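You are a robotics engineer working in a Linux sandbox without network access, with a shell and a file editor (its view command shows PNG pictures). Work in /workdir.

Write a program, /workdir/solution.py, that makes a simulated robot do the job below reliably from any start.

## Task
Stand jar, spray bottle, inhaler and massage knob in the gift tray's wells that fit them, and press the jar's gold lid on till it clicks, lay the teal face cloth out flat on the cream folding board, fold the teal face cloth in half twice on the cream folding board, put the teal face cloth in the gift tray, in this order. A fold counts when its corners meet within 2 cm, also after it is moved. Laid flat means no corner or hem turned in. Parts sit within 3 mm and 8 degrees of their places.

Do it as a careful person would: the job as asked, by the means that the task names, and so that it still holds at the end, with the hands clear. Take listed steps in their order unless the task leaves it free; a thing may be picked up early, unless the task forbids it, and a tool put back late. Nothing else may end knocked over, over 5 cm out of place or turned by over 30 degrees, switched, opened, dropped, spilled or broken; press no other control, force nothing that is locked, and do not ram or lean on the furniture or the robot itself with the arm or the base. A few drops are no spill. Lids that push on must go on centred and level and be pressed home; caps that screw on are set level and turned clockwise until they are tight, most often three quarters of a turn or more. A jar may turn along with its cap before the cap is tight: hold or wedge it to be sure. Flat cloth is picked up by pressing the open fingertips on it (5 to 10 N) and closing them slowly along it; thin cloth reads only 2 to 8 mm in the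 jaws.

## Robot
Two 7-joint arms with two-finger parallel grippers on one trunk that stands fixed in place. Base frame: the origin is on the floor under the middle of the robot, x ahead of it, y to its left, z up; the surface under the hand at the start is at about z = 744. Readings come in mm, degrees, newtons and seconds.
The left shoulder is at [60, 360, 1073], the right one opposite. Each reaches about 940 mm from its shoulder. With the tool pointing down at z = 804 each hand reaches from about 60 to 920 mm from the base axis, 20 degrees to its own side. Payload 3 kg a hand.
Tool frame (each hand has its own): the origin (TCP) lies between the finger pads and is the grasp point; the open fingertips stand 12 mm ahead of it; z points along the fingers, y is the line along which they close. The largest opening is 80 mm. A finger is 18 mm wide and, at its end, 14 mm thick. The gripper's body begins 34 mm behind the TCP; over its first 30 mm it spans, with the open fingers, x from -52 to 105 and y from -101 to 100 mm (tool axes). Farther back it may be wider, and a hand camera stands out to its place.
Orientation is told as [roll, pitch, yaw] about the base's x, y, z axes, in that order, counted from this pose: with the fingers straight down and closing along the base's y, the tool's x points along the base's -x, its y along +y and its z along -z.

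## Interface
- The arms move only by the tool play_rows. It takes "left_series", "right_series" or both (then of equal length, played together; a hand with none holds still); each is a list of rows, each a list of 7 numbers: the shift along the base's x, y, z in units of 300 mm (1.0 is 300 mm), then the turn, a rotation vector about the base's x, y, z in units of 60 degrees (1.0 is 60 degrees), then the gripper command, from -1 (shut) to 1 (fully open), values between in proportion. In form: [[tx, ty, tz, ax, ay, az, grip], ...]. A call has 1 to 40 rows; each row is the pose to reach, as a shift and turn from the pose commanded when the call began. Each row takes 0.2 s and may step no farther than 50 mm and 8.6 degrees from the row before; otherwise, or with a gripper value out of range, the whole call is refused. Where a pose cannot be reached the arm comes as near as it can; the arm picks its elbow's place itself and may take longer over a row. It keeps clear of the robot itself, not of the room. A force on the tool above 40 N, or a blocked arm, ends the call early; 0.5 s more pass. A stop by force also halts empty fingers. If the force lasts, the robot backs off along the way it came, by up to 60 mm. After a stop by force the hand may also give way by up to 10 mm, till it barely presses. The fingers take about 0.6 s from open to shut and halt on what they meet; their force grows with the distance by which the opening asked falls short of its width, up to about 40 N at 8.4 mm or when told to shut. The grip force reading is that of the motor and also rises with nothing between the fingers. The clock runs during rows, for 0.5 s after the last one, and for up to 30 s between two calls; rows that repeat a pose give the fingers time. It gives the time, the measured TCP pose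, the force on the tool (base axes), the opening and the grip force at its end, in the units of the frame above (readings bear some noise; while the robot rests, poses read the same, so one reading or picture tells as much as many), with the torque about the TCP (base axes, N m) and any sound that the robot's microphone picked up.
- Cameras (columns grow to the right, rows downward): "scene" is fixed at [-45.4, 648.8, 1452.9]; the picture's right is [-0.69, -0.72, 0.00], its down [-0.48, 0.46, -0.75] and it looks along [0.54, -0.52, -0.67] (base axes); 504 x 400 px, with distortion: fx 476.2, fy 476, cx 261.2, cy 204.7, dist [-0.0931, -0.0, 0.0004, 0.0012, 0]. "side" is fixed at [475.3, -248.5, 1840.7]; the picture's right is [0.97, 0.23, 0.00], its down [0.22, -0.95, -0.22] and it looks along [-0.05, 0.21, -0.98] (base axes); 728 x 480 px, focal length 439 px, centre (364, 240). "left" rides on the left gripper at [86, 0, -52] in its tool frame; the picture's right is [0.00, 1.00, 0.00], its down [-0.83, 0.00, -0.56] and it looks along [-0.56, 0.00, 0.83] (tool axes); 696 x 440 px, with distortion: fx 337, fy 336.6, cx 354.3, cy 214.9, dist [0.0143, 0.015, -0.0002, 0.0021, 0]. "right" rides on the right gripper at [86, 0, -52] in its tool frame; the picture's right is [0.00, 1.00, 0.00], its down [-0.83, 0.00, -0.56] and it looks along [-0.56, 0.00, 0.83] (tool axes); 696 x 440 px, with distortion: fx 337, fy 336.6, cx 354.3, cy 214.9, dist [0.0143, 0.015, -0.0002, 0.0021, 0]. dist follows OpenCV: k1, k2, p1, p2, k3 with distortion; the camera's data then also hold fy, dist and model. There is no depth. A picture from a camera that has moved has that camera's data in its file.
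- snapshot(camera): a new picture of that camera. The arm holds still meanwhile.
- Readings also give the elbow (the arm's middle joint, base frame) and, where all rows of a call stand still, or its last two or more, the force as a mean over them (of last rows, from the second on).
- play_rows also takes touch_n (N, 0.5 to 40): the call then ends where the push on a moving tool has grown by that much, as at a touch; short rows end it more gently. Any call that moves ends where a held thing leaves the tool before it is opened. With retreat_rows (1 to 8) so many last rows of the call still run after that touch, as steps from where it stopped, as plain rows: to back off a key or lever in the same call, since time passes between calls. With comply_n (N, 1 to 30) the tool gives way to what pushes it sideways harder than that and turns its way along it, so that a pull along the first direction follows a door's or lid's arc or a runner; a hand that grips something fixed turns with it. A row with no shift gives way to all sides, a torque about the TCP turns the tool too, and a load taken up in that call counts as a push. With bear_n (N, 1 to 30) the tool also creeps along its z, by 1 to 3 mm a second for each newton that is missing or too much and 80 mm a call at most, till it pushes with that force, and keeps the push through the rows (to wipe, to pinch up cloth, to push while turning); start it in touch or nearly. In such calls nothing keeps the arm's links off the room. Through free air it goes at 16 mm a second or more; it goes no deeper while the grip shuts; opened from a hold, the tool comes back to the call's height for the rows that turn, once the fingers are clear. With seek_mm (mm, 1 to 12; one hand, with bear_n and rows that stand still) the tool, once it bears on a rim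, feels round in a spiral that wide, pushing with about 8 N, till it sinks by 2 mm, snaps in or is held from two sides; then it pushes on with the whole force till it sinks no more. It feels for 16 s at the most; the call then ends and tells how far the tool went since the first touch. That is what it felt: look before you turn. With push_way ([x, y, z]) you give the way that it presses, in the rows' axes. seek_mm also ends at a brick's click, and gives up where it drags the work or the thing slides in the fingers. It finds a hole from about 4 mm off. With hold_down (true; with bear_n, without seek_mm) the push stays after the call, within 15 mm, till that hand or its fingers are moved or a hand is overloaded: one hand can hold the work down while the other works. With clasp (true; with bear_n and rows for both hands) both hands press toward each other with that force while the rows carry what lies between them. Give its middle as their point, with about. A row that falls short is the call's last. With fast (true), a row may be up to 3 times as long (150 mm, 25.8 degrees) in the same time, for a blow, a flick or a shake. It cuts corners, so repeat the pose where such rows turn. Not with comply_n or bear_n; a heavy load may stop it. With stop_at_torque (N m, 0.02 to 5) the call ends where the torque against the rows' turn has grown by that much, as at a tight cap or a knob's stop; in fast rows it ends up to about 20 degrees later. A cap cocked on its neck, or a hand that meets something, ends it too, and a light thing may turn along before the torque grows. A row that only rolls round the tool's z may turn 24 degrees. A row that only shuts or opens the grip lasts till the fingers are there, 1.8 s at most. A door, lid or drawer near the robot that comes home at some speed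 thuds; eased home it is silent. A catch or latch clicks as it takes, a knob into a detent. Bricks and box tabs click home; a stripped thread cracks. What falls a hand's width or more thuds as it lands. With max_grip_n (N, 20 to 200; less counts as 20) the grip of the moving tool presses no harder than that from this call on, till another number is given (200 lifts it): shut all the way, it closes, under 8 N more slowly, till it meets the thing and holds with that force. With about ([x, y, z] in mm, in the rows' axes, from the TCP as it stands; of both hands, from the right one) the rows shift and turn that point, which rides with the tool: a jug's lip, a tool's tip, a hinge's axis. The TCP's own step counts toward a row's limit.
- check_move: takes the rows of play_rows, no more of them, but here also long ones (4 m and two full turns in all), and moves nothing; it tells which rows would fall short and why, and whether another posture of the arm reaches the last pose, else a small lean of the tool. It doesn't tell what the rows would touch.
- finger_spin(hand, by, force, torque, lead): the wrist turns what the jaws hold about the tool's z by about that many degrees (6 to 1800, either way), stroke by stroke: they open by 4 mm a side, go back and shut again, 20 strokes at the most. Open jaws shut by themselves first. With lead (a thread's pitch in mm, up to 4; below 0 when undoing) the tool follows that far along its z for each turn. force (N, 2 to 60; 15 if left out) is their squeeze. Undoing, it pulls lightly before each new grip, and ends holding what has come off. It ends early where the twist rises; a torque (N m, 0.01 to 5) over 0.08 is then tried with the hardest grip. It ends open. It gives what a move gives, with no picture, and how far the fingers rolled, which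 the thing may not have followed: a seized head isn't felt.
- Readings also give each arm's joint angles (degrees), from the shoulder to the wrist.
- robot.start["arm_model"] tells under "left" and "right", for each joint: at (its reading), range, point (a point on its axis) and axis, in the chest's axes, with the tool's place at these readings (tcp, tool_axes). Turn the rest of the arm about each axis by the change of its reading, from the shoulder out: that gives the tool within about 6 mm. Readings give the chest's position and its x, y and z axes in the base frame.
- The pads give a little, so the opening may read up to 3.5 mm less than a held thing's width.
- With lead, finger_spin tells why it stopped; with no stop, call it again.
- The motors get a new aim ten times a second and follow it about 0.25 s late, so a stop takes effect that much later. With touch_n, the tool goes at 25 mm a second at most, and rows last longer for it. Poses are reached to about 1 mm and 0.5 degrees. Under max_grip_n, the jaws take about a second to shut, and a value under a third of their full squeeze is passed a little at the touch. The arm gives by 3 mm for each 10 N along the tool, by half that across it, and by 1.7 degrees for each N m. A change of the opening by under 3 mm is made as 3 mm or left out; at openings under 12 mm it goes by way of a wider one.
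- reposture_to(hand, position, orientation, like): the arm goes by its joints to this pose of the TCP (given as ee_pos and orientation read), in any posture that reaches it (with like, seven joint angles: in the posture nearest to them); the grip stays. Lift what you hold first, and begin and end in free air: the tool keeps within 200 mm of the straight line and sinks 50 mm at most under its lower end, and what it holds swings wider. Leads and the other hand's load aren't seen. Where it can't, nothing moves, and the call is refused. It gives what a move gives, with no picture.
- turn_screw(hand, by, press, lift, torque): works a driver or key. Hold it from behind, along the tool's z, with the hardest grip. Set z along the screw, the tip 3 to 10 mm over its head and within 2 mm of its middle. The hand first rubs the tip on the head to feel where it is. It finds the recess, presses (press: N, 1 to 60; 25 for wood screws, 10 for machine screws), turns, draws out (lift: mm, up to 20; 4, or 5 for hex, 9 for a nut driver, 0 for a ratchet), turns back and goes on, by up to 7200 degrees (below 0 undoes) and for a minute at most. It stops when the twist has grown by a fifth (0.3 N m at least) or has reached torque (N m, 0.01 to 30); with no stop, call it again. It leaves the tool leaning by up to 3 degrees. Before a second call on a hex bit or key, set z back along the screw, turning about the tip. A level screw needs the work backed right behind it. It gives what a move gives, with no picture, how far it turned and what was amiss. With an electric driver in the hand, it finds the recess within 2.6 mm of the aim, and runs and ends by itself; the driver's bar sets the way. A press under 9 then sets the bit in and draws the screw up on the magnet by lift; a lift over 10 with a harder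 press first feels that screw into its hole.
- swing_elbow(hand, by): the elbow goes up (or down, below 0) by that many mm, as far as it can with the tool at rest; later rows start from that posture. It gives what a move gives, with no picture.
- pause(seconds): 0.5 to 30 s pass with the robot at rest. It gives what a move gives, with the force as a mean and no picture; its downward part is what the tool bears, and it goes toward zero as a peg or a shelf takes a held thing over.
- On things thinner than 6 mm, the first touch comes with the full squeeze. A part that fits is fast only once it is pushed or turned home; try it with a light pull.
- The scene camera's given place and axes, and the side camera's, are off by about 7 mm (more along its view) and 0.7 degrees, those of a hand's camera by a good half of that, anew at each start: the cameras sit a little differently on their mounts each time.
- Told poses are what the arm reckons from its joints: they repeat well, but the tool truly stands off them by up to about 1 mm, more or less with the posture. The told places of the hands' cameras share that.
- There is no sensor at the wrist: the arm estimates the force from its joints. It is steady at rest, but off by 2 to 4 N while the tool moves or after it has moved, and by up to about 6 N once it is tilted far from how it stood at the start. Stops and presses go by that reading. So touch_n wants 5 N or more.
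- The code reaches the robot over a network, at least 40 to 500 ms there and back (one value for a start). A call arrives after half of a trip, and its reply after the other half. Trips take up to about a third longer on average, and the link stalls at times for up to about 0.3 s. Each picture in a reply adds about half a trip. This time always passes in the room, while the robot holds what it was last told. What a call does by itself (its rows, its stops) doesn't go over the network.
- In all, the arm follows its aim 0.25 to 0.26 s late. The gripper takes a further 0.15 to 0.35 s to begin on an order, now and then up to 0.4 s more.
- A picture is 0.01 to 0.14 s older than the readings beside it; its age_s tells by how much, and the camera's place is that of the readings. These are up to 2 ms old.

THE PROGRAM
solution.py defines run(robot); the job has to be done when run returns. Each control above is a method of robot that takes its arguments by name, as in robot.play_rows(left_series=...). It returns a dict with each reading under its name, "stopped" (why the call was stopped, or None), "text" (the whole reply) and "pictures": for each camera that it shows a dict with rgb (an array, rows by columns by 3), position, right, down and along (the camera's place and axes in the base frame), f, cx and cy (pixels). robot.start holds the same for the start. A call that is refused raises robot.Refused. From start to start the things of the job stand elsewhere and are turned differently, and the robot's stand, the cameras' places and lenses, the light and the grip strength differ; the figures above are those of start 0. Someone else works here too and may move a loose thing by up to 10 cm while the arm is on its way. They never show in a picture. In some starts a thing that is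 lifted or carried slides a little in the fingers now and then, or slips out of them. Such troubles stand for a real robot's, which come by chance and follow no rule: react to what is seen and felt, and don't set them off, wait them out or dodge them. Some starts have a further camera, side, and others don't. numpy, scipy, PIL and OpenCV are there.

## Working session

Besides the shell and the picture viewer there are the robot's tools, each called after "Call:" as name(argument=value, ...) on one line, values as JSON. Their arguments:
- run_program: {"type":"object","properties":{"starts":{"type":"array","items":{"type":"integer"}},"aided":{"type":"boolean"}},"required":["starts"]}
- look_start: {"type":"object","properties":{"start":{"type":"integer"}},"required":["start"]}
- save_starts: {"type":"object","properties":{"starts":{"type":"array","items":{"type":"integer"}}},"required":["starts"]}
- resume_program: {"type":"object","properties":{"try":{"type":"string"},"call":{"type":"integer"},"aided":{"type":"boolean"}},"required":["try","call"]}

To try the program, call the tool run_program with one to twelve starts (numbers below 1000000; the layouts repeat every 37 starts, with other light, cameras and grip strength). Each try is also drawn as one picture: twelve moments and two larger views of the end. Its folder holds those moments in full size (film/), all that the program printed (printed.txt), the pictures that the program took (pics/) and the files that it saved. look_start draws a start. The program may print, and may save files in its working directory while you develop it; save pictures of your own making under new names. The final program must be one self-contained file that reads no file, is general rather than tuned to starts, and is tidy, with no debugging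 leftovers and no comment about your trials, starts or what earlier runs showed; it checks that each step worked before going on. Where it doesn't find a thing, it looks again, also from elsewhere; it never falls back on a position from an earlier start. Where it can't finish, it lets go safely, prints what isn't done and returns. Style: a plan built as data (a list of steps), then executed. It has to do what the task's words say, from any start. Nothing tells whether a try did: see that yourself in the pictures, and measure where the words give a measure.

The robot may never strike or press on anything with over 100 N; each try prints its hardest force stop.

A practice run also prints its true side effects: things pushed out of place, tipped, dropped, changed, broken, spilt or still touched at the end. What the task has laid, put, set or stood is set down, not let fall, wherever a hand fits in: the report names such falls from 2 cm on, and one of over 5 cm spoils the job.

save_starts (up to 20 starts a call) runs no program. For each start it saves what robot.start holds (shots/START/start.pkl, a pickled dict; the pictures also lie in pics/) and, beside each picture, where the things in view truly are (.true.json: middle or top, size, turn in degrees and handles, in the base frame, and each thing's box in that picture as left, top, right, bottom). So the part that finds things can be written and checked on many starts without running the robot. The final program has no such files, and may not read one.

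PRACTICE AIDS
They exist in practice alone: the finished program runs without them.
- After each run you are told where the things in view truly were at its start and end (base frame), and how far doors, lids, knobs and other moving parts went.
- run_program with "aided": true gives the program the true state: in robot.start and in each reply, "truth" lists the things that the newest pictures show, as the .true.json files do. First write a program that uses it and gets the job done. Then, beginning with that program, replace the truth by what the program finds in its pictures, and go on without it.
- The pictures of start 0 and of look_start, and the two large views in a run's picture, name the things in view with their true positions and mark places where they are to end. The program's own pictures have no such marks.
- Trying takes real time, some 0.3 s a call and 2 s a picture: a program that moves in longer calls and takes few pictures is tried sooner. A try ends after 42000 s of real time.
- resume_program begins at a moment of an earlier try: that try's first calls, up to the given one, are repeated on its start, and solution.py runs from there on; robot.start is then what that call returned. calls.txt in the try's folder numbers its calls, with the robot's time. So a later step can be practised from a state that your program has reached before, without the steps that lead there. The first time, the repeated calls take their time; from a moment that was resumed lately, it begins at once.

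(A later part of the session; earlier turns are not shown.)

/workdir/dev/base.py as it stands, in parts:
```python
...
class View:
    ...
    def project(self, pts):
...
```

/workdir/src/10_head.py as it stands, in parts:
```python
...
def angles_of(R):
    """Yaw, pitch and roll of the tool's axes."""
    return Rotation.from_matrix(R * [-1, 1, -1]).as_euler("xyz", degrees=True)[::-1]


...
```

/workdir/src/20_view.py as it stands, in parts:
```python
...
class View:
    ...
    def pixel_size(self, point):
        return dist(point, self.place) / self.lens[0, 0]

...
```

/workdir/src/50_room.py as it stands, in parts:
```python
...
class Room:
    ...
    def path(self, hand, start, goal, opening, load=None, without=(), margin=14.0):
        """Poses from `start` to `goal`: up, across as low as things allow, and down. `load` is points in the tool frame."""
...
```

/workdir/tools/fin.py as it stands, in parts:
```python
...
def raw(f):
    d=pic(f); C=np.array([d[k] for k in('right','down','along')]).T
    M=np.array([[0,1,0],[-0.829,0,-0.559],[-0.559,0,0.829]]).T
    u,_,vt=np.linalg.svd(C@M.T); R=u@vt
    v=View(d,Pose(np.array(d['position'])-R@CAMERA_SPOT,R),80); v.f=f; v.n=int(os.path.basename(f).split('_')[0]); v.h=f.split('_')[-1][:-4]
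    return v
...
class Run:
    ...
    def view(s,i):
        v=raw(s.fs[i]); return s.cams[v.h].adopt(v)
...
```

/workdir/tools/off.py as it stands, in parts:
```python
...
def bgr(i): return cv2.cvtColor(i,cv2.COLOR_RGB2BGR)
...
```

```bash
cd /workdir; cat src/50_room.py
```

```text
# ---------------------------------------------------------------- what is where, and how to keep clear of it

Block = namedtuple("Block", "x y half_x half_y yaw rounding top soft", defaults=(False,))
Grasp = namedtuple("Grasp", "cost hand pose width opening")
Putting = namedtuple("Putting", "cost yaw")

LEANS = (0, 10, 18, 25, 32, 40, 46)
FALLEN_LEANS = (-58, -50, -35, -18, 0, 12, 22, 30, 38)
MOST_YAW = 172
YAWS = range(-170, 171, 10)
GRIP_SLACK = 16.0       # the jaws open this much wider than what they are to take
CLOTH_BITE = 40.0       # their usual opening for a pinch of cloth


def gaps(points, blocks):
    """For each point and block: the distance beside it, and the height above it."""
    x, y, half_x, half_y, yaw, rounding, top, _ = np.array(blocks, np.float32).T
    points = points.astype(np.float32)
    dx, dy = points[:, :1] - x, points[:, 1:2] - y
    c, s = np.cos(np.radians(yaw)), np.sin(np.radians(yaw))
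    u, v = np.abs(dx * c + dy * s) - half_x, np.abs(dy * c - dx * s) - half_y
    return np.hypot(np.maximum(u, 0), np.maximum(v, 0)) + np.minimum(np.maximum(u, v), 0) - rounding, points[:, 2:] - top


def tip_depth(lean):
    """How far the fingertips of a leaning hand reach below its TCP."""
    return FINGERTIP * math.cos(math.radians(lean)) + 9 * abs(math.sin(math.radians(lean)))


def yaws_along(angle):
    return [np.clip(wrap(angle + side), -MOST_YAW, MOST_YAW) for side in (0, 180)]


def lean_for(held):
    """The lean of the hand at which a held thing is upright."""
    return math.degrees(math.atan2(-held.R[0, 2], -held.R[2, 2]))


def by_its_ends(held):
    return abs(held.R[1, 2]) > 0.7


def holding_pose(held, yaw, base):
    """The hand that holds a thing upright with its foot at `base`."""
    R = tool(yaw, -lean_for(held))
    return Pose(base - R @ held.p, R)


def on_its_side(thing, held):
    """What counts as a held thing's foot and upright axes when it is to be laid down."""
    R = tool() if by_its_ends(held) else tool(0, -wrap(lean_for(held) - 90, 180))
    stance = absolute(Pose(np.zeros(3), R), held)
    return relative(Pose(np.zeros(3), R), upright(at_height(thing.middle(stance), thing.bottom(stance))))


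class Room:
    """The places of the board, the tray, the things and the cloth, as last seen."""

    def __init__(self, board):
        self.board = board
        self.low, self.high = board + TABLE_LOW, board + TABLE_HIGH
        self.wall = board[0] + WALL_X
        self.tray = None
        self.stances = {}
        self.cloth = []
        self.failures = []

    def floor_at(self, xy):
        """The height of the surface there, or None off the table."""
        xy = np.asarray(xy)[:2]
        if (xy < self.low - 12).any() or (xy > self.high + 12).any():
            return None
        if self.tray and self.tray.covers(xy):
            return INSERT_Z if self.tray.local(xy)[1] > INSERT_FROM else TRAY_FLOOR_Z
        return BOARD_Z if (np.abs(xy - self.board) < BOARD_HALF).all() else TABLE_Z

    def near_cloth(self, points):
        return np.array([any(dist(point[:2], block[:2]) < 55 for block in self.cloth) for point in points])

    def stands_level(self, thing, stance):
        return stands(stance) and len({self.floor_at(stance.p[:2] + offset) for offset in thing.profile[1, 0] * ring(8)}) == 1

    def blocks(self, without=()):
        found = [Block(*(self.low + self.high) / 2, *(self.high - self.low) / 2, 0, 0, TABLE_Z),
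                 Block(*self.board, BOARD_HALF, BOARD_HALF, 0, 0, BOARD_Z)]
        for low, high, top in KEEP_OUT:
            found.append(Block(*(self.board + np.add(low, high) / 2), *np.subtract(high, low) / 2, 0, 0, top))
        if self.tray:
            (x, y), wall = TRAY_HALF, TRAY_WALL / 2
            parts = [((0, 0), (x, y), TRAY_FLOOR_Z), ((0, (y + INSERT_FROM) / 2), (x, (y - INSERT_FROM) / 2), INSERT_Z)]
            for side in (-1, 1):
                parts += [((side * (x - wall), 0), (wall, y), RIM_Z), ((0, side * (y - wall)), (x, wall), RIM_Z)]
            found += [Block(*self.tray.point(middle), *half, self.tray.yaw, 0, top) for middle, half, top in parts]
        for thing, stance in self.stances.items():
            if thing not in without:
                found += thing.blocks(stance)
        return found + self.cloth

    def hard_blocks(self):
        return [block for block in self.blocks() if not block.soft]

    def crowding(self, hand, pose, opening, blocks):
        """What speaks against this pose of the hand; infinite where it is out of reach or touches something."""
        reach = reach_left(hand, pose)
        if reach < 0:
            return math.inf
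        points = pose.p + hand_points(opening) @ pose.R.T
        wall = self.wall - points[:, 0].max()
        beside, above = gaps(points[points[:, 2] < pose.p[2] + 130], blocks)
        clear = np.maximum(beside, above).min(0)
        soft = np.array([block.soft for block in blocks])
        if wall < 4 or (clear[~soft] < 2.5).any():
            return math.inf
        return float((np.maximum(12 - clear[~soft], 0) ** 2).sum() + 4 * max(5 - clear[soft].min(initial=5), 0)
                     + max(15 - wall, 0) ** 2 + 0.2 * max(20 - reach, 0) ** 2)

    def near(self, point, without=()):
        return [block for block in self.blocks(without) if gaps(point[None], [block])[0] < 220]

    def usual_holds(self, thing, stance):
        """Poses of the hand round a thing's upper end: (cost, pose, width, opening)."""
        axis, widths = stance.R[:, 2], (thing.grip_width, thing.grip_width + GRIP_SLACK)
        if tilt(stance) < 20:
            foot = stance.p - (np.clip(stance.p[0] + 27 - self.wall, 0, 6), 0, 0)
            for lean, yaw in itertools.product(LEANS, YAWS):
                yield 0.5 * lean, Pose(foot + (thing.grip_height - FINGERTIP + tip_depth(lean)) * axis, tool(yaw, -lean)), *widths
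            return
        height = min(thing.grip_height, thing.height + 2)
        point = stance.p + (height if tilt(stance) < 120 else thing.height - height) * axis
        for lean, yaw in itertools.product(FALLEN_LEANS, yaws_along(heading(axis)) if tilt(stance) < 160 else YAWS):
            lowest = max(self.floor_at(point[:2] + 22 * direction(yaw + side)) or TABLE_Z for side in (-90, 90))
            yield 0.5 * abs(lean), Pose(at_height(point, max(point[2], lowest + 3 + tip_depth(lean))), tool(yaw, -lean)), *widths

    def awkward_holds(self, thing, stance):
        """Other poses of the hand, for a thing in a tight place: anywhere along it, askew, or by its ends."""
        axis = stance.R[:, 2]
        if not 20 < tilt(stance) < 160:
            ways = [(0, thing.height - 4 if axis[2] > 0 else 4, yaw, 0) for yaw in YAWS]
        else:
            ways = [(abs(skew) + 40 * abs(share - 0.5), share * thing.height, yaw, skew) for share in (0.15, 0.33, 0.5, 0.67, 0.85)
                    for skew in (0, -22, 22) for yaw in yaws_along(heading(axis) + skew)]
        holds = [(cost, stance.p + height * axis, yaw, thing.width_at(height), abs(skew) / 2) for cost, height, yaw, skew in ways]
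        if abs(axis[2]) < 0.25:
            holds += [(25, thing.middle(stance), yaw, thing.height, 0) for yaw in yaws_along(heading(axis) + 90)]
        for (cost, point, yaw, width, extra), lean, high, slack in itertools.product(holds, FALLEN_LEANS, (0, 1), (GRIP_SLACK, 7)):
            if width + extra + 6 < 80:
                pose = Pose(point + high * (tip_depth(lean) - 4) * UP, tool(yaw, -lean))
                yield 30 + cost + 0.5 * abs(lean) + 10 * high - 2 * (slack - GRIP_SLACK), pose, width, min(width + extra + slack, 80)

    def misgiving(self, hand, pose):
        """What speaks against a pose like those that have failed."""
        return sum(80 for other in self.failures if other.hand == hand and dist(other.pose.p, pose.p) < 10 and turn_between(other.pose, pose) < 22)

    def landings(self, thing, share, way):
        """Where a fingertip may come down to shove a thing: behind it, or else on its back. (cost, point, length of the stroke)"""
        stance = self.stances[thing]
        point = stance.p + share * thing.height * stance.R[:, 2]
        offsets = (point - thing.hull(stance))[:, :2]
        behind = (offsets @ way)[np.abs(offsets @ across(way)) < 20].max(initial=0) + 22
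        floors = [self.floor_at(point[:2] + along * way) for along in (-behind, 0, 35, 130)]
        if None not in floors:
            yield 0, at_height(point[:2] - behind * way, max(floors[:3]) + 5), behind + 35
        radius = np.interp(share * thing.height, *thing.profile.T[::-1])
        top = thing.hull(stance)[:, 2].max() if stands(stance) else max(point[2], TABLE_Z + radius) + radius
        if floors[-1] is not None:
            for part, depth in itertools.product((1.2, 0.6, 0.2, -0.1, -0.4), (4, 9, 14)):
                yield 450 - 250 * part - 3 * depth, at_height(point[:2] - part * radius * way, top - depth), part * radius + 40

    def pushing(self, thing):
        """The best way to shove a thing by one of its ends: (cost, hand, first pose, last pose), or None."""
        middle, found = thing.middle(self.stances[thing]), []
        blocks, others = self.near(middle), self.near(middle, (thing,))
        goal = self.tray.point(COMPARTMENT) if self.tray.covers(middle) else \
            self.board if middle[0] < self.wall - 110 else np.array([self.board[0], middle[1]])
        for way, share in itertools.product(ring(12), (0.2, 0.8)):
            for (penalty, point, stroke), hand, lean, yaw in itertools.product(
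                    self.landings(thing, share, way), HANDS, (0, 22, 30, 35, 37), range(-90, 91, 30)):
                start = Pose(point + tip_depth(lean) * UP, tool(yaw, -lean))
                end = shifted(start, at_height(stroke * way, 0))
                cost = penalty + 700 * (1 - way @ unit(goal - middle[:2])) + 0.5 * lean + self.misgiving(hand, start)
                least = min(found, key=first, default=[math.inf])[0]
                if cost < least and (cost := cost + self.crowding(hand, start, 0, others if penalty else blocks)) < least:
                    found.append((cost + max(self.crowding(hand, between(start, end, part), 0, others) for part in (0.5, 1)), hand, start, end))
        return min((push for push in found if push[0] < math.inf), key=first, default=None)

    def grasps(self, hand, thing, stance, without=(), awkward=False):
        """The best way to hold the thing for each slant that it may have between the fingers."""
        blocks, best = self.near(stance.p, (thing, *without)), {}
        for cost, pose, width, opening in (self.awkward_holds if awkward else self.usual_holds)(thing, stance):
            slant = round(lean_for(relative(pose, stance)) / 3)
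            cost += 0.05 * abs(angles_of(pose.R)[0] - bearing(hand, stance.p))
            cost += self.misgiving(hand, pose)
            least = best[slant].cost if slant in best else math.inf
            if cost < least and (cost := cost + self.crowding(hand, pose, round(opening), blocks)) < least:
                best[slant] = Grasp(cost, hand, pose, width, opening)
        return list(best.values())

    def putting(self, hand, held, base, opening, without=()):
        """The best way to stand a held thing at `base`; its cost is infinite if there is none."""
        blocks = self.near(base, without)
        if by_its_ends(held) or not -80 < lean_for(held) < 50:
            return Putting(math.inf, 0)
        return min(Putting(self.crowding(hand, holding_pose(held, yaw, base), round(opening), blocks)
                           + 0.05 * abs(yaw - bearing(hand, base)), yaw) for yaw in YAWS)

    def transfers(self, thing, stance, goal, without=(), laying=False, awkward=False):
        """The ways for one hand to stand, or lay, the thing at `goal`: (cost, taking, putting), the best first."""
        found = []
        for hand in HANDS:
            for take in self.grasps(hand, thing, stance, awkward=awkward):
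                held = relative(take.pose, stance)
                rest = on_its_side(thing, held) if laying else held
                put = self.putting(hand, rest, goal, take.opening, (thing, *without))
                if put.cost < math.inf:
                    found.append((take.cost + put.cost + 0.5 * abs(lean_for(rest)), take, put))
        return sorted(found, key=first)

    def reaching(self, hand, point, yaw):
        """The hand at this point, leaning, swung round and raised no more than it has to be: (cost, pose)."""
        axis = at_height(across(direction(bearing(hand, point))), 0)
        blocks = self.hard_blocks()
        for rise, swing in itertools.product((0, 14), (0, 20, -20)):
            poses = [(lean, Pose(point + rise * UP, turn(axis, -lean) @ tool(yaw + swing))) for lean in (0, 8, 16, 22, 27, 35, -12, -25)]
            cost, pose = min(((self.crowding(hand, pose, CLOTH_BITE, blocks) + abs(lean), pose) for lean, pose in poses), key=first)
            if cost < math.inf:
                break
        return cost + abs(swing) + 2 * rise, pose

    def pinching(self, hand, pinch, bite):
        """The ways to set the open fingertips on the cloth, one on each side of its edge: (cost, yaw, pose)."""
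        middle = pinch.edge + bite.depth * pinch.inward
        floor = self.floor_at(middle) or TABLE_Z
        blocks, found = self.near(at_height(middle, floor)), []
        for side, lean in itertools.product((90, -90), (0, 12, -12, 22, -22, 32, -32)):
            yaw = wrap(heading(pinch.inward) + side)
            R = turn(at_height(across(pinch.inward), 0), -bite.roll) @ tool(yaw, -lean)
            pose = Pose(at_height(middle, floor + tip_depth(lean) + 2 + (bite.opening / 2 + 7) * math.sin(math.radians(bite.roll))), R)
            found.append((self.crowding(hand, shifted(pose, 10 * UP), bite.opening, blocks) + 2 * abs(lean), yaw, pose))
        return sorted((option for option in found if option[0] < math.inf), key=first)

    def free_spots(self, thing):
        """Places on the board with room for a hand, those that both hands reach best first."""
        spots = [at_height(self.board + offset, BOARD_Z) for offset in itertools.product((-130, -40, 50), (-120, 0, 120))]
        spots = [s for s in spots if all(dist(s[:2], stance.p[:2]) > 80 for t, stance in self.stances.items() if t is not thing)]
        return sorted(spots, key=lambda s: (self.near_cloth([s])[0], max(dist(s, SHOULDER[hand]) for hand in HANDS)))

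    def path(self, hand, start, goal, opening, load=None, without=(), margin=14.0):
        """Poses from `start` to `goal`: up, across as low as things allow, and down. `load` is points in the tool frame."""
        count = max(math.ceil(dist(start.p[:2], goal.p[:2]) / 15), math.ceil(turn_between(start, goal) / 5), 1)
        shape = hand_points(opening) if load is None else np.vstack([hand_points(opening), load])
        blocks, poses = self.blocks(without), []
        for k in range(count + 1):
            pose = between(start, goal, k / count)
            if 0 < k < count:
                pose = shifted(pose, -max(stretch(hand, pose) - 703, 0) * at_height(direction(bearing(hand, pose.p)), 0))
                pose = shifted(pose, (-max((pose.p + shape @ pose.R.T)[:, 0].max() - self.wall + 10, 0), 0, 0))
            beside, above = gaps(pose.p + shape @ pose.R.T, blocks)
            poses.append(shifted(pose, max(margin - above[beside < margin + 4].min(initial=margin), 0) * UP))
        heights = ndimage.maximum_filter1d([pose.p[2] for pose in poses], 5)
        steps = np.arange(count + 1)
        heights = (heights - 12.0 * np.abs(steps[:, None] - steps)).max(1)
        poses = [Pose(at_height(pose.p, z), pose.R) for pose, z in zip(poses, heights)]
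        path = [start]
        for pose in poses + [goal]:
            if dist(pose.p, path[-1].p) > 0.5 or turn_between(pose, path[-1]) > 0.2:
                path.append(pose)
        return path[1:] or [goal]

    def viewpoint(self, hand, target, height, yaw=0.0, aslant=0.0):
        """A pose from which the hand's camera, that high above it, sees the target well, from straight above or aslant."""
        options = []
        for pitch, aside, swing in itertools.product((22, 12, 2, -8, -18), (0, 8, 16), (0, 0.5, 1)):
            toward, slant = yaw + swing * (bearing(hand, target) - yaw), CAMERA_TILT - pitch - 7 + aside
            R = tool(toward, pitch)
            camera = at_height(target[:2] - height * math.tan(math.radians(slant)) * direction(toward), target[2] + height)
            pose = Pose(camera - R @ CAMERA_SPOT, R)
            if reach_left(hand, pose) > 5 and (pose.p + hand_points(80) @ R.T)[:, 0].max() < self.wall - 20:
                options.append((abs(slant - aslant) + 2 * aside + 0.2 * abs(toward - yaw), pose))
        return min(options, key=first, default=(0, None))[1]
```

```bash
cd /workdir; cat src/30_things.py; cat dev/resume2.py; cat dev/debug.py
```

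```text
# ---------------------------------------------------------------- the round things

def tilt(stance):
    return math.degrees(math.acos(np.clip(stance.R[2, 2], -1, 1)))


def stands(stance):
    return tilt(stance) < 7


class Thing:
    """A round thing: its profile (radius, height), the tint that gives it away, and where it is gripped."""

    def __init__(self, name, profile, tint, spread, tinted, grip_height, grip_width):
        self.name, self.tint, self.spread, self.tinted = name, tint, spread, tinted
        self.grip_height, self.grip_width = grip_height, grip_width
        self.profile = np.array(profile, float)
        self.radius, self.height = self.profile.max(0)
        line = np.vstack([[0, 0], self.profile, [0, self.height]])
        length = np.concatenate([[0], np.linalg.norm(np.diff(line, axis=0), axis=1).cumsum()])
        steps = np.arange(0, length[-1], 0.05)
        line = ndimage.gaussian_filter1d([np.interp(steps, length, c) for c in line.T], 12, mode="nearest")
        dr, dz = np.gradient(line, axis=1)
        slope = np.unwrap(np.arctan2(-dr, dz))
        progress = steps / 1.5 + np.concatenate([[0], np.abs(np.diff(slope)).cumsum()]) / 0.12
        keep = np.unique(progress.astype(int), return_index=True)[1]
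        self.surface = self.revolve(*line[:, keep])
        self.normals = self.revolve(np.cos(slope[keep]), np.sin(slope[keep]))

    @staticmethod
    def revolve(r, z, count=72):
        return np.dstack([r[:, None, None] * ring(count), np.repeat(z[:, None], count, 1)])

    def middle(self, stance):
        return stance.p + self.height / 2 * stance.R[:, 2]

    def width_at(self, height):
        """Its width under a finger at that height."""
        return 2 * np.interp(height + np.linspace(-8, 8, 9), *self.profile.T[::-1]).max()

    def bottom(self, stance):
        return self.hull(stance)[:, 2].min()

    def resting(self, R, xy, floor):
        """Its stance with these axes on that floor, with its middle over xy."""
        stance = Pose(at_height(xy, floor) - self.height / 2 * R[:, 2], R)
        return shifted(stance, (floor - self.bottom(stance)) * UP)

    def blocks(self, stance):
        """Columns that cover it."""
        radii = np.maximum.accumulate(self.profile[::-1, 0])[::-1]
        if stands(stance):
            return [Block(*stance.p[:2], 0, 0, 0, r, stance.p[2] + z) for r, z in zip(radii[:-1], self.profile[1:, 1])]
        heights = np.linspace(0.1, 0.9, 5) * self.height
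        return [Block(x, y, 0, 0, 0, r, z + r) for (x, y, z), r in
                zip(stance.p + heights[:, None] * stance.R[:, 2], np.interp(heights, *self.profile.T[::-1]) + 2)]

    def hull(self, stance):
        return self.revolve(*self.profile.T, 12).reshape(-1, 3) @ stance.R.T + stance.p

    def shadow(self, view, stance, mask):
        """Fill the pixels that the thing covers."""
        rings = self.revolve(*self.profile.T, 24) @ stance.R.T + stance.p
        pixels = np.round(view.project(rings) * 16).astype(np.int32)
        for a, b in zip(pixels, pixels[1:]):
            cv2.fillConvexPoly(mask, cv2.convexHull(np.vstack([a, b])), 1, shift=4)
        return mask

    def outline(self, view, stance, lowest=0.0):
        """The surface points on the thing's outline in this view, above a height, with their normals."""
        points, normals = self.surface @ stance.R.T + stance.p, self.normals @ stance.R.T
        facing = ((points - view.place) * normals).sum(-1) < 0
        rim = facing != np.roll(facing, 1, 1)
        rim[1:] |= facing[1:] != facing[:-1]
        rim &= points[..., 2] > lowest
        points, normals = points[rim], normals[rim]
        pixel = view.pixel_size(stance.p)
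        own = self.shadow(view, stance, np.zeros_like(view.hidden))
        free = view.sample((points + normals * 2.5 * pixel)[None], own)[0][0] == 0
        return points[free], normals[free]

    def marks(self, view, stance):
        """Points of its tinted part that face the camera."""
        low, high = self.tinted
        points, normals = self.surface[:, ::4] @ stance.R.T + stance.p, self.normals[:, ::4] @ stance.R.T
        rays = view.place - points
        facing = (rays * normals).sum(-1) > 0.3 * np.linalg.norm(rays, axis=-1)
        heights = self.surface[:, ::4, 2]
        return points[facing & (heights >= low) & (heights <= high)]


JAR = Thing("jar", [(20.8, 0), (22, 1.5), (22, 28), (20.5, 30), (18.7, 30.5), (18.7, 38)],
            (0.02, -0.42), (0.06, 0.07), (37.9, 38), 43.0, 37.4)
BOTTLE = Thing("spray bottle", [(13, 0), (15, 2.5), (15, 33), (13.5, 38), (10, 42), (10, 55.5), (7.5, 56.5),
                                (7.5, 76), (6, 78)], (-0.75, -0.78), (0.2, 0.2), (44, 78), 52.0, 20.0)
INHALER = Thing("inhaler", [(7.6, 0), (8.4, 1), (8.4, 52), (7.4, 59), (4.3, 65.5)],
                (0.95, -0.15), (0.27, 0.25), (1, 15), 51.0, 16.8)
KNOB = Thing("massage knob", [(11.3, 0), (12, 1.5), (12, 19), (9.9, 25), (9.4, 33.5), (15.3, 39.3), (18.3, 42.3),
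                              (18.6, 46), (17.2, 50), (14.4, 54), (8.8, 57), (3, 58)],
             (0.18, -0.24), (0.06, 0.07), (2, 58), 49.0, 37.0)
LID = Thing("gold lid", [(21.7, 0), (22, 0.5), (22, 14), (20, 16)], (0.16, -0.76), (0.1, 0.16), (6, 16), 19.0, 44.0)
THINGS = (JAR, BOTTLE, INHALER, KNOB, LID)


def colour_edges(view, points, normals, reach):
    """How far along each normal the colour changes most sharply, and how sharp that is."""
    offsets = np.linspace(-reach, reach, 41)
    values, seen = view.sample(points[:, None] + normals[:, None] * offsets[:, None])
    step = offsets[1] - offsets[0]
    pixel = view.pixel_size(points.mean(0))
    change = ndimage.gaussian_filter1d(values * np.float32([2, 2, 1]), max(1.0, 0.5 * pixel / step), axis=1,
                                       order=1, mode="nearest")
    sharp = np.linalg.norm(change, axis=-1) * pixel / step * seen.all(1)[:, None]
    sharp = np.minimum(sharp, 0.15) + 0.1 * sharp
    best = (sharp * np.exp(-0.3 * (offsets / reach) ** 2)).argmax(1)
    return offsets[best], np.where((best > 1) & (best < len(offsets) - 2), sharp.max(1), 0)


SLIDING = np.eye(6)[:2]
SWIVELLING = np.vstack([SLIDING, [0, 0, 0, 0, 0, 0.03]])
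TUMBLING = np.diag([1, 1, 1, 0.03, 0.03, 0.03])


def fit_outline(views, thing, stance, ways=SLIDING, reaches=(6.0, 3.0, 2.0), lowest=0.0):
    """Move a stance along `ways` (rows of shift and turn vector) till the outline lies on the pictures' edges."""
    for reach in reaches:
        outlines = [(view, *thing.outline(view, stance, lowest)) for view in views]
        found = [(points, normals, *colour_edges(view, points, normals, reach))
                 for view, points, normals in outlines if len(points) > 20]
        if not found:
            break
        points, normals, offsets, sharp = map(np.concatenate, zip(*found))
        middle = thing.middle(stance)
        effect = np.hstack([normals, np.cross(points - middle, normals)]) @ ways.T
        amount = np.zeros(len(ways))
        for tolerance in (reach, reach / 2, reach / 4, reach / 5):
            weight = np.minimum(sharp / 0.06, 1) / (1 + ((offsets - effect @ amount) / tolerance) ** 2) ** 2
            amount = np.linalg.solve((effect.T * weight) @ effect + 0.5 * np.eye(len(ways)), (effect.T * weight) @ offsets)
        move = amount @ ways
        swing = Rotation.from_rotvec(move[3:]).as_matrix()
        stance = Pose(middle + move[:3] + swing @ (stance.p - middle), swing @ stance.R)
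    return stance


def grain_along(view, points, normals):
    """The grain that a picture has where it shows this outline."""
    u, v = (view.project(points + 0.5 * normals) - view.project(points)).T
    return np.column_stack([u * u - v * v, 2 * u * v]) / (u * u + v * v + 1e-9)[:, None]


def edge_match(view, thing, stance, lowest=0.0):
    """How much of the thing's outline lies along edges of the picture."""
    points, normals = thing.outline(view, stance, lowest)
    if len(points) < 20:
        return 0.0
    nearby = points[:, None] + normals[:, None] * view.pixel_size(stance.p) * [[-1], [0], [1]]
    grain, seen = view.sample(nearby, view.grain)
    hits = (grain * grain_along(view, points, normals)[:, None]).sum(-1).max(1) > 0.4
    bare = likeness(view.sample((points - 3 * normals * view.pixel_size(stance.p))[None])[0][0], *TEAL) < 0.5
    counted = seen.all(1) & bare
    return float(hits[counted].sum() / max(counted.sum(), 0.3 * len(points), 0.5 * seen.all(1).sum()))


class Pattern:
    """The edges that a picture shows on and round a thing, kept in the thing's own frame."""

    def __init__(self, view, thing, stance):
        slopes = view.slopes
        own = cv2.dilate(thing.shadow(view, stance, np.zeros_like(view.hidden)), disc(3))
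        cells = np.argwhere((own > 0) & (view.hidden == 0) & (np.linalg.norm(slopes, axis=-1) > 0.5))
        cells = cells[::max(len(cells) // 1500, 1)]
        surface, normals = thing.surface @ stance.R.T + stance.p, thing.normals @ stance.R.T
        surface = surface[((view.place - surface) * normals).sum(-1) > 0]
        nearest = surface[cKDTree(view.project(surface)).query(cells[:, ::-1], k=4)[1]]
        depths = ((nearest - view.place) @ view.axes[:, 2]).min(1)
        self.points = (view.place + view.rays(cells[:, ::-1]) * depths[:, None] - stance.p) @ stance.R
        self.slopes = slopes[tuple(cells.T)]

    def follow(self, view, stance, swings):
        """Where a held thing has got to from this stance, by a slide along its axis and one of these turns between the jaws."""
        drops, found = np.arange(-4, 22, 0.5), []
        for swing in swings:
            R = turn(view.hand.R[:, 1], swing)
            swung = Pose(view.hand.p + R @ (stance.p - view.hand.p), R @ stance.R)
            slopes, seen = view.sample(self.points @ swung.R.T + swung.p - drops[:, None, None] * swung.R[:, 2], view.slopes)
            scores = ((slopes * self.slopes).sum(-1) ** 2 * seen).sum(1)
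            drop = drops[scores.argmax()]
            found.append((scores.max() * (0.96 if swing else 1), shifted(swung, -drop * (abs(drop) > 1.5) * swung.R[:, 2])))
        return max(found, key=first)[1]


def tint_match(view, thing, stance):
    """How much of the thing's tinted part shows its tint."""
    points = thing.marks(view, stance)
    if not len(points):
        return 0.0
    values, seen = view.sample(points[None])
    return float((likeness(values, thing.tint, thing.spread)[seen] > 0.3).sum() / max(seen.sum(), 0.4 * len(points)))


def tinted_pixels(view, thing):
    mask = (likeness(view.colour, thing.tint, thing.spread) > 0.3) & (view.hidden == 0)
    return cv2.morphologyEx(mask.astype(np.uint8), cv2.MORPH_OPEN, np.ones((2, 2), np.uint8))


def confirm(view, thing, stance, ways=SLIDING):
    """How well the picture shows the thing near this stance, and the fitted stance; or 0 and None."""
    stance = fit_outline([view], thing, stance, ways)
    edges, tinted = edge_match(view, thing, stance), tint_match(view, thing, stance)
    return (edges * tinted, stance) if edges > 0.72 and tinted > 0.35 else (0, None)


def find_standing(view, thing, floor_at):
    """Where the thing stands upright in this view, or None. `floor_at` gives the height of a place, or None."""
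    _, _, stats, middles = cv2.connectedComponentsWithStats(tinted_pixels(view, thing))
    found = [(0, None)]
    for area, middle in sorted(zip(stats[1:, cv2.CC_STAT_AREA], middles[1:]), key=first)[-25:]:
        xy = view.on_plane(middle, TABLE_Z + np.mean(thing.tinted))[0]
        floor = floor_at(xy)
        marks = [] if floor is None or area < 15 else thing.marks(view, upright([*xy, floor]))
        if len(marks) < 5:
            continue
        hull = cv2.convexHull(view.project(marks).astype(np.float32))
        if 0.25 < area / max(cv2.contourArea(hull), 1.0) < 3.0:
            height = marks[:, 2].mean()
            xy = xy + view.on_plane(middle, height)[0] - view.on_plane(hull.mean(0), height)[0]
            found.append(confirm(view, thing, upright([*xy, floor])))
    return max(found, key=first)[1]


ATTITUDES = [turn(UP, yaw) @ turn((0, 1, 0), angle)
             for angle, step in ((0, 360), (45, 30), (90, 15), (135, 60), (180, 360)) for yaw in range(0, 360, step)]


def guess_stances(view, thing, floor_at, tile=60.0, margin=200):
    """The likeliest stances of a thing that may have fallen any way, by sliding its outlines over the picture."""
    tinted = tinted_pixels(view, thing)
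    if not tinted.any():
        return []
    places = view.on_plane(np.argwhere(tinted)[:, ::-1], TABLE_Z + 20)
    tiles, counts = np.unique(np.round(places / tile) * tile, axis=0, return_counts=True)
    maps = np.dstack([cv2.GaussianBlur(view.grain * (view.hidden == 0)[..., None], (0, 0), 1.5), cv2.dilate(tinted, disc(2))])
    maps = np.pad(maps, ((margin, margin), (margin, margin), (0, 0)))
    found = []
    for xy, R in itertools.product(tiles[counts > 12], ATTITUDES):
        floor = next(filter(None, map(floor_at, xy + tile / 2 * np.vstack([(0, 0), ring(4)]))), None)
        if floor is None:
            continue
        stance = thing.resting(R, xy - (np.mean(thing.tinted) - thing.height / 2) * R[:2, 2], floor)
        (points, normals), marks = thing.outline(view, stance), thing.marks(view, stance)
        if len(points) < 20 or len(marks) < 5:
            continue
        points, normals, marks = (a[::max(len(a) // count, 1)] for a, count in ((points, 60), (normals, 60), (marks, 15)))
        reach = min(round(0.6 * tile / view.pixel_size(stance.p)), 60)
        steps = np.arange(-reach, reach + 1, 2)
        shifts = np.stack(np.meshgrid(steps, steps), -1).reshape(-1, 1, 2)

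        def under(spots):
            u, v = (np.round(view.project(spots)).astype(int) + shifts + margin).T
            return maps[v.clip(0, maps.shape[0] - 1), u.clip(0, maps.shape[1] - 1)]

        scores = np.einsum("psk,pk->s", under(points)[..., :2], grain_along(view, points, normals)) / len(points)
        scores *= np.minimum(under(marks)[..., 2].mean(0) / 0.6, 1)
        middle = thing.middle(stance)
        place = view.on_plane(view.project(middle) + shifts[scores.argmax()], middle[2])[0]
        found.append((scores.max(), shifted(stance, at_height(place - middle[:2], 0))))
    fitted = [fit_outline([view], thing, stance, TUMBLING[[0, 1, 3, 4, 5]], (5.0, 4.0, 3.0, 2.0))
              for score, stance in sorted(found, key=first)[-12:] if score > 0.15]
    rated = [(edge_match(view, thing, s), s) for s in fitted if tint_match(view, thing, s) > 0.3]
    return [stance for edges, stance in sorted(rated, key=first)[::-1] if edges > 0.6]


def triangulate(views, thing, stance):
    """How well two pictures show the thing near a stance that was guessed in the first, and the fitted stance."""
    def rated(fitted, bonus):
        edges = [edge_match(view, thing, fitted) for view in views]
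        tinted = np.mean([tint_match(view, thing, fitted) for view in views])
        return (sum(edges) + tinted + bonus if min(edges) > 0.6 and sum(edges) > 1.4 and tinted > 0.3 else 0), fitted

    ray = thing.middle(stance) - views[0].place
    stance = max((shifted(stance, ray / ray[2] * rise) for rise in range(-18, 55, 3)),
                 key=lambda s: edge_match(views[1], thing, s) * min(tint_match(views[1], thing, s) + 0.2, 0.6))
    reaches = (6.0, 5.0, 4.0, 3.0, 2.0, 2.0)
    stance = fit_outline(views, thing, stance, TUMBLING, reaches)
    found = [rated(stance, 0)]
    if tilt(stance) < 35:       # a slight tilt is hard to tell from above, and rarer than none
        level = upright(thing.middle(stance) - thing.height / 2 * UP)
        found.append(rated(fit_outline(views, thing, level, TUMBLING[:3], reaches), 0.15))
    return max(found, key=first)

# resume in the packing phase: the state comes from the earlier try whose pictures show this clock
import glob as _glob, os as _os
_run_all = run
_NAMES = dict(zip(['green balm jar','sealed spray bottle','white inhaler stick','wooden massage knob','gold lid'], THINGS))
def run(robot):
    if robot.start['clock'] < 1: return _run_all(robot)
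    s = robot.start; found = None
    for d in sorted(_glob.glob('/workdir/runs/*'), reverse=True):
        if _os.path.realpath(d) == _os.getcwd(): continue
        recs = sorted((_pickle.load(open(f, 'rb')) for f in _glob.glob(d + '/v*.pkl')), key=lambda r: r.get('clock', 0))
        for r in recs:
            if r['tray'] and dist(r['pose'][0], s[r['hand'] + '_ee_pos']) < 1.0 and abs(r.get('clock', 0) - s['clock']) < 1:
                found = r; break
        if found: break
    log('resumed from', d, s['clock'])
    global PLAN
    def restore(self):
        for h, c in found['cams'].items():
            self.arms.cameras[h] = Camera.__new__(Camera); self.arms.cameras[h].__dict__.update(c)
        self.room = Room(found['board']); self.room.tray = Tray(*found['tray'])
        self.arms.opening = {h: s[h + '_width'] for h in HANDS}
        T = {t['name']: t for r in recs if r['clock'] <= found['clock'] for t in r['truth'] or []}
        for name, thing in _NAMES.items():
            t = T[name]
            if t.get('tilt', 0) < 10:
                self.room.stances[thing] = upright([*t['centre'][:2], t['centre'][2] - thing.height / 2])
                if self.at_place(thing): self.placed.add(thing)
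        self.arms.sounds.append('snap')
        return True
    steps = PLAN
    PLAN = [Step('restore', restore, ()), *[st for st in steps[1:5] if st.arguments[0].name in _last.get('only', ('spray bottle', 'massage knob'))][:1]]
    def choose(self):
        PLAN[2:] = [st for st in steps[1:5] if st.arguments[0] not in self.placed][:1]
        return True
    PLAN = [Step('restore', restore, ()), Step('choose', choose, ()), steps[1]]
    _last['limit'] = s['clock'] + 68
    _run_all(robot)


# ================= development only
import time as _time, pickle as _pickle, traceback as _tb
np.set_printoptions(precision=1, suppress=True, linewidth=200)
def log(*a):
    with open('log.txt', 'a') as f: print(*a, file=f)
_calls = [0]
class _Robot:
    def __init__(s, r): s.r = r; s.start = r.start; s.Refused = r.Refused
    def __getattr__(s, name):
        def call(**kw):
            t0 = _time.time(); _calls[0] += 1
            try: r = getattr(s.r, name)(**kw)
            except s.Refused as e: log('REFUSED', name, e); _calls[0] -= 1; raise
            if r.get('clock', 0) > _last.get('limit', 1700): raise KeyboardInterrupt('time limit')
            if name == 'snapshot':
                tr = r.get('truth') or []
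                c = [t for t in tr if t['name'] == 'teal face cloth']
                _last['truth'] = tr
                log(f'#{_calls[0]} look', kw['camera'], *[(t['own_corners'], t['lies_open'], t['top_z']) for t in c if _last.get('cloth')])
            elif 'clock' in r and 'left_ee_pos' in r:
                hs = [h for h in HANDS if h + '_series' in kw or kw.get('hand') == h] or HANDS
                o = {k: v for k, v in kw.items() if not k.endswith('series')}
                log(f"#{_calls[0]} [{r['clock']:.1f} +{_time.time()-t0:.0f}s]", len(kw.get(hs[0] + '_series', [])), o or '', *[f"{h[0].upper()} {r[h+'_ee_pos']} {r[h+'_orientation']} w{r[h+'_width']} g{r[h+'_gripper_force']} F{r[h+'_ft_force']} J{np.round(r[h+'_joint angles']).astype(int).tolist()}" for h in hs], r['stopped'] or '', *[(k, v) for k, v in r.items() if 'sound' in k or 'heard' in k or 'out of reach' in k])
            else: log(f'#{_calls[0]}', name, r['text'][:300])
            return r
        return call
_last = {'cloth': True}
def _wrap(cls, name):
    f = getattr(cls, name)
    def show(a):
        if isinstance(a, Thing): return a.name
        if isinstance(a, Pose): return f'P{a.p}'
        if isinstance(a, Grasp): return f'G({a.cost:.0f},{a.hand},{angles_of(a.pose.R)[:2].round()},w{a.width:.0f}/{a.opening:.0f})'
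        if isinstance(a, Handling): return f'H({a.cost:.0f},' + ' '.join(f'{h[0]}{p.edge}{heading(p.inward):.0f}' for h, p in a.pinches.items()) + f' n{len(next(iter(a.paths.values()))) if a.paths else 0})'
        if isinstance(a, Cloth): return f'Cloth(area {a.area/CLOTH_SIDE**2:.2f} whole {a.whole} ' + ' '.join(f'{c.tip}{heading(c.hems[0]):.0f}/{heading(c.hems[1]):.0f}' for c in a.corners) + ')'
        if isinstance(a, (tuple, list)) and not hasattr(a, '_fields'): return '(' + ', '.join(show(x) for x in a) + ')'
        if isinstance(a, dict): return str(list(a))
        if isinstance(a, (View, Plan)) or callable(a): return type(a).__name__
        if isinstance(a, float): return f'{a:.2f}'
        return str(a)[:160]
    def g(self, *a, **k):
        log('>', name, *map(show, a))
        try: r = f(self, *a, **k)
        except Trouble: raise
        except Exception: log('EXC', _tb.format_exc()[-600:]); raise
        log('<', name, show(r)); return r
    setattr(cls, name, g)
_look = Arms.look
def _look2(self, hand):
    v = _look(self, hand); w = _last.get('worker')
    _pickle.dump(dict(clock=self.reading['clock'], extra={k: getattr(w, k) for k in ('side',) if hasattr(w, k)}, hand=hand, pose=tuple(v.hand), opening=v.opening, cams={h: c.__dict__ for h, c in self.cameras.items()}, truth=_last.get('truth'),
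                      board=w and w.room and w.room.board, tray=w and w.room and w.room.tray and tuple(w.room.tray)), open(f'v{_calls[0]:03d}.pkl', 'wb'))
    v.number = _calls[0]
    return v
Arms.look = _look2
_init = Worker.__init__
def _init2(self, robot): _init(self, robot); _last['worker'] = self
Worker.__init__ = _init2
for _c in [c for c in list(globals().values()) if isinstance(c, type) and issubclass(c, Worker)]:
    for _n in list(_c.__dict__):
        if callable(_c.__dict__[_n]) and _n not in ('__init__', 'park', 'follow', 'travel', 'nearest_hands', 'place_of', 'holding_pose', 'still_holds', 'view_of', 'note_things', 'note_thing', 'note_cloth', 'let_go', 'load_stance', 'handling', 'drape', 'flat_middle', 'turn_over', 'stowing', 'untwist_', 'sheet_plans', 'triangle_plans', 'trail_plans', 'second_folds', 'first_fold', 'foldings', 'stowings', 'towing', 'misgiving', 'hiding', 'at_place', 'see_box', 'see_tips', 'see_stack', 'see_stowed', 'fit_tray', 'look_at_load', 'sits_home', 'lower', 'over_place') and not _n.startswith('_'): _wrap(_c, _n)
_release = Folder.release
def _release2(self, hands, opening):
    if _last.get('shots', False):
        for h in hands: self.arms.look(h)
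    _release(self, hands, opening)
Folder.release = _release2
PLAN = [s._replace(action=getattr(Folder, s.action.__name__)) for s in PLAN]
_run = run
def run(robot):
    try: _run(_Robot(robot))
    except BaseException: log(_tb.format_exc()); print(_tb.format_exc()[-300:])
```

```bash
cd /workdir; cat > scratch/t123.py <<'EOF'
import sys; sys.path.insert(0,'/workdir/tools')
from fin import *
r=Run('051_start177'); print(r.board)
L=[l.split() for l in open(r.d+'/calls.txt')]
T=np.array([float(l[1]) for l in L])
for i in range(40,150):
    v=raw(r.fs[i]); c=r.calls[i]; pc=r.calls[i-1]
    print(i,c,round(r.t[i]),v.h[0],v.hand.p.round().astype(int),angles_of(v.hand.R)[:2].round().astype(int),'n',c-pc-1,'maxgap',round(np.diff(T[pc-1:c]).max()),end=' | ' if i%2==0 else '\n')
EOF
python3 scratch/t123.py; sed -n 1,40p scratch/t111.py
```

```text
[572.65  75.32]
40 132 280 r [469 104 907] [75  0] n 6 maxgap 10 | 41 136 291 l [ 543 -178  878] [-50   0] n 3 maxgap 5
42 141 297 l [ 543 -178  847] [-50   0] n 4 maxgap 2 | 43 144 301 l [ 553 -180  916] [ 0 12] n 2 maxgap 3
44 146 305 l [ 531 -154  929] [-60   2] n 1 maxgap 3 | 45 148 308 l [ 516 -179  929] [0 2] n 1 maxgap 3
46 151 317 r [ 581 -178  960] [ 0 22] n 2 maxgap 6 | 47 153 340 r [ 586 -203  948] [55  2] n 1 maxgap 22
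48 155 360 r [ 594 -185  854] [60 58] n 1 maxgap 20 | 49 158 365 r [ 626 -186  960] [ 0 22] n 2 maxgap 3
50 160 387 r [ 582 -164  948] [-55   2] n 1 maxgap 22 | 51 162 392 r [ 596 -183  847] [20  0] n 1 maxgap 5
52 165 396 r [ 630 -183  960] [ 1 21] n 2 maxgap 2 | 53 167 421 r [ 583 -164  948] [-55   2] n 1 maxgap 24
54 169 426 r [ 582 -202  948] [55  2] n 1 maxgap 5 | 55 179 448 l [ 597 -183  847] [-100    0] n 9 maxgap 6
56 183 458 r [ 630 -183  960] [ 0 22] n 3 maxgap 5 | 57 185 485 r [ 590 -165  947] [-55   2] n 1 maxgap 26
58 187 494 r [ 595 -194  854] [64 50] n 1 maxgap 9 | 59 190 499 r [ 627 -199  960] [ 0 22] n 2 maxgap 3
60 192 523 r [ 585 -171  947] [-55   2] n 1 maxgap 24 | 61 202 550 l [ 597 -194  852] [-114  -38] n 9 maxgap 7
62 206 560 r [ 628 -200  960] [ 0 22] n 3 maxgap 5 | 63 208 581 r [ 588 -162  947] [-55   2] n 1 maxgap 20
64 210 584 r [ 578 -180  947] [0 2] n 1 maxgap 4 | 65 212 589 r [ 566 -331  938] [0 2] n 1 maxgap 4
66 214 611 r [ 598 -194  850] [90 58] n 1 maxgap 22 | 67 223 647 l [ 598 -193  851] [60 58] n 8 maxgap 18
68 232 694 r [ 593 -195  850] [40 50] n 8 maxgap 31 | 69 235 699 r [ 627 -197  960] [ 0 22] n 2 maxgap 3
70 237 728 r [ 582 -171  948] [-55   2] n 1 maxgap 29 | 71 240 742 l [ 599 -195  851] [-107  -38] n 2 maxgap 9
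72 244 752 r [ 630 -200  960] [ 0 22] n 3 maxgap 5 | 73 246 775 r [ 583 -171  948] [-55   2] n 1 maxgap 23
74 248 780 r [ 584 -209  948] [55  2] n 1 maxgap 5 | 75 251 792 l [ 597 -188  839] [-100    0] n 2 maxgap 6
76 255 802 r [ 631 -188  960] [ 0 22] n 3 maxgap 5 | 77 257 823 r [ 588 -164  948] [-55   2] n 1 maxgap 21
78 259 829 r [ 588 -203  948] [55  2] n 1 maxgap 6 | 79 262 864 l [ 599 -187  823] [-100    0] n 2 maxgap 30
80 266 874 r [ 640 -182  960] [ 0 22] n 3 maxgap 5 | 81 268 897 r [ 586 -205  947] [55  2] n 1 maxgap 23
82 279 947 r [ 599 -188  822] [80  0] n 10 maxgap 23 | 83 282 952 r [ 640 -181  960] [ 0 22] n 2 maxgap 4
84 284 974 r [ 585 -204  948] [55  2] n 1 maxgap 21 | 85 294 1025 l [ 599 -189  827] [-80 -12] n 9 maxgap 31
86 298 1035 r [ 638 -182  960] [ 0 22] n 3 maxgap 5 | 87 300 1057 r [ 586 -205  947] [55  2] n 1 maxgap 22
88 309 1108 l [ 600 -187  821] [-100  -22] n 8 maxgap 33 | 89 313 1118 r [ 640 -181  959] [ 0 22] n 3 maxgap 5
90 315 1145 r [ 589 -203  938] [55  2] n 1 maxgap 27 | 91 318 1158 l [ 597 -189  848] [-100    0] n 2 maxgap 7
92 322 1168 r [ 630 -190  960] [ 0 22] n 3 maxgap 5 | 93 324 1193 r [ 586 -167  948] [-55   2] n 1 maxgap 25
94 326 1199 r [ 586 -204  948] [55  2] n 1 maxgap 6 | 95 337 1228 r [ 595 -190  848] [-10   0] n 10 maxgap 5
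96 340 1232 r [ 630 -190  960] [ 0 22] n 2 maxgap 2 | 97 342 1256 r [ 584 -167  948] [-55   2] n 1 maxgap 24
98 344 1262 r [ 585 -206  948] [55  2] n 1 maxgap 5 | 99 354 1286 l [ 594 -190  847] [-10  -1] n 9 maxgap 5
100 358 1297 r [ 627 -191  960] [ 0 22] n 3 maxgap 6 | 101 360 1322 r [ 578 -220  948] [55  2] n 1 maxgap 25
102 362 1330 r [ 585 -212  848] [53 50] n 1 maxgap 8 | 103 365 1335 r [ 615 -216  961] [ 0 22] n 2 maxgap 3
104 367 1364 r [ 578 -183  949] [-55   2] n 1 maxgap 29 | 105 369 1370 r [ 577 -222  948] [55  2] n 1 maxgap 6
106 372 1397 l [ 594 -199  828] [-110    0] n 2 maxgap 21 | 107 376 1408 r [ 628 -199  960] [ 0 21] n 3 maxgap 5
108 378 1431 r [ 577 -221  949] [55  2] n 1 maxgap 22 | 109 387 1452 l [ 593 -201  832] [-140   -1] n 8 maxgap 6
110 394 1470 r [ 626 -201  959] [ 0 22] n 6 maxgap 5 | 111 396 1497 r [ 578 -182  948] [-55   2] n 1 maxgap 27
112 399 1509 r [ 589 -190  835] [109  35] n 2 maxgap 10 | 113 402 1515 r [ 632 -216  961] [ 0 22] n 2 maxgap 4
114 404 1543 r [ 579 -183  948] [-55   2] n 1 maxgap 28 | 115 406 1547 r [ 568 -202  948] [0 2] n 1 maxgap 4
116 408 1550 r [ 691 -165  963] [-21  -8] n 1 maxgap 3 | 117 410 1554 r [ 687 -189  964] [ 0 -8] n 1 maxgap 3
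118 412 1556 r [ 655 -254  972] [ 0 12] n 1 maxgap 3 | 119 414 1575 r [ 582 -180  947] [-55   2] n 1 maxgap 18
120 416 1580 r [ 572 -199  949] [0 2] n 1 maxgap 5 | 121 418 1584 r [ 689 -198  959] [ 0 -8] n 1 maxgap 4
122 420 1589 r [ 694 -174  959] [-21  -8] n 1 maxgap 5 | 123 422 1594 r [ 517 -255  959] [ 0 22] n 1 maxgap 4
124 424 1619 r [ 584 -184  948] [-55   2] n 1 maxgap 25 | 125 426 1645 r [ 592 -208  850] [60 50] n 1 maxgap 26
126 435 1690 l [ 593 -206  849] [-120  -22] n 8 maxgap 28 | 127 444 1738 r [ 573 -215  874] [19 48] n 8 maxgap 30
128 449 1780 l [ 595 -209  849] [50 35] n 4 maxgap 31 | 129 459 1831 r [ 595 -209  849] [160 -38] n 9 maxgap 31
130 463 1839 r [ 628 -212  960] [ 0 22] n 3 maxgap 6 | 131 465 1869 r [ 590 -192  948] [-55   1] n 1 maxgap 30
132 467 1892 r [ 603 -203  830] [100  35] n 1 maxgap 23 | 133 470 1898 r [ 649 -224  960] [ 0 22] n 2 maxgap 4
134 472 1932 r [ 591 -189  948] [-55   2] n 1 maxgap 33 | 135 474 1936 r [ 581 -209  948] [0 2] n 1 maxgap 4
136 476 1939 r [ 529 -175  963] [0 2] n 1 maxgap 3 | 137 478 1968 r [ 606 -201  840] [80 58] n 1 maxgap 29
138 481 1974 r [ 639 -202  960] [ 0 22] n 2 maxgap 4 | 139 483 2007 r [ 593 -229  948] [55  2] n 1 maxgap 33
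140 485 2022 r [ 604 -205  822] [-20   0] n 1 maxgap 15 | 141 488 2027 r [ 643 -198  960] [ 0 22] n 2 maxgap 2
142 490 2060 r [ 593 -228  948] [55  2] n 1 maxgap 33 | 143 495 2070 r [ 605 -205  770] [-20   0] n 4 maxgap 5
144 497 2074 r [445 -47 818] [40  3] n 1 maxgap 4 | 145 508 2099 l [443 -44 848] [-50   0] n 10 maxgap 7
146 512 2109 r [476 -45 960] [ 0 22] n 3 maxgap 4 | 147 514 2128 r [433 -80 947] [55  2] n 1 maxgap 19
148 516 2138 r [448 -67 848] [106  58] n 1 maxgap 10 | 149 525 2160 l [448 -67 848] [-75 -22] n 8 maxgap 6
import sys; sys.path.insert(0,'/workdir/tools')
from fin import *
def sheet(items,out,cols=5,S=380):
    ims=[]
    for s,lo,hi in items:
        r=Run('051_start'+str(s))
        for i,f in enumerate(r.fs):
            if lo<=r.t[i]<=hi:
                v=r.view(i); c=r.cloth(v)
                if not c or c.area<9000: continue
                high=v.place[2]>1150
                if not high and v.place[2]<930: continue
                m=c.middle; p=Plan(v,m-130,m+130,CLOTH_Z if high else 761,260/S)
                im,_=v.sample(at_height(p.grid,CLOTH_Z if high else 761),v.rgb); im=bgr(np.ascontiguousarray(im[::-1,::-1]))
                cv2.putText(im,f'{s} {r.t[i]:.0f}s i{i}',(4,18),0,.6,(0,255,255),2); ims.append(im)
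    ims+=[np.zeros_like(ims[0])]*(-len(ims)%cols)
    cv2.imwrite(out,np.vstack([np.hstack(ims[k:k+cols]) for k in range(0,len(ims),cols)]))
if __name__=='__main__':
    sheet([(175,570,665),(179,570,660),(174,730,830)],'scratch/a.png',6,320)
    sheet([(176,550,615),(176,840,900),(181,490,612),(182,528,626),(182,958,1047),(183,683,742)],'scratch/b.png',8,250)
```

```bash
cd /workdir; cat > scratch/t124.py <<'EOF'
import sys; sys.path.insert(0,'/workdir/tools')
from fin import *
r=Run('051_start177')
ims=[]
for i in (42,46,47,48,49,50,51,55,56,57,58,61,75,79,82,85,109,112,118,139,140,143,145,146):
    v=r.view(i); c=v.project(np.array([[597,-195,772.] if i<144 else [447,-55,770.]]))[0]; W=int(75/v.pixel_size(np.array([597,-195,772.] if i<144 else [447,-55,770.]))); W=min(W,210)
    im=cv2.resize(cv2.getRectSubPix(bgr(v.rgb),(2*W,2*W),(float(c[0]),float(c[1]))),(250,250),interpolation=cv2.INTER_CUBIC)
    cv2.putText(im,f'i{i} {r.t[i]:.0f}',(4,18),0,.6,(0,0,255),2); ims.append(im)
cv2.imwrite('scratch/a.png',np.vstack([np.hstack(ims[k:k+6]) for k in range(0,24,6)]))
EOF
python3 scratch/t124.py
```

```text
(no output)
```

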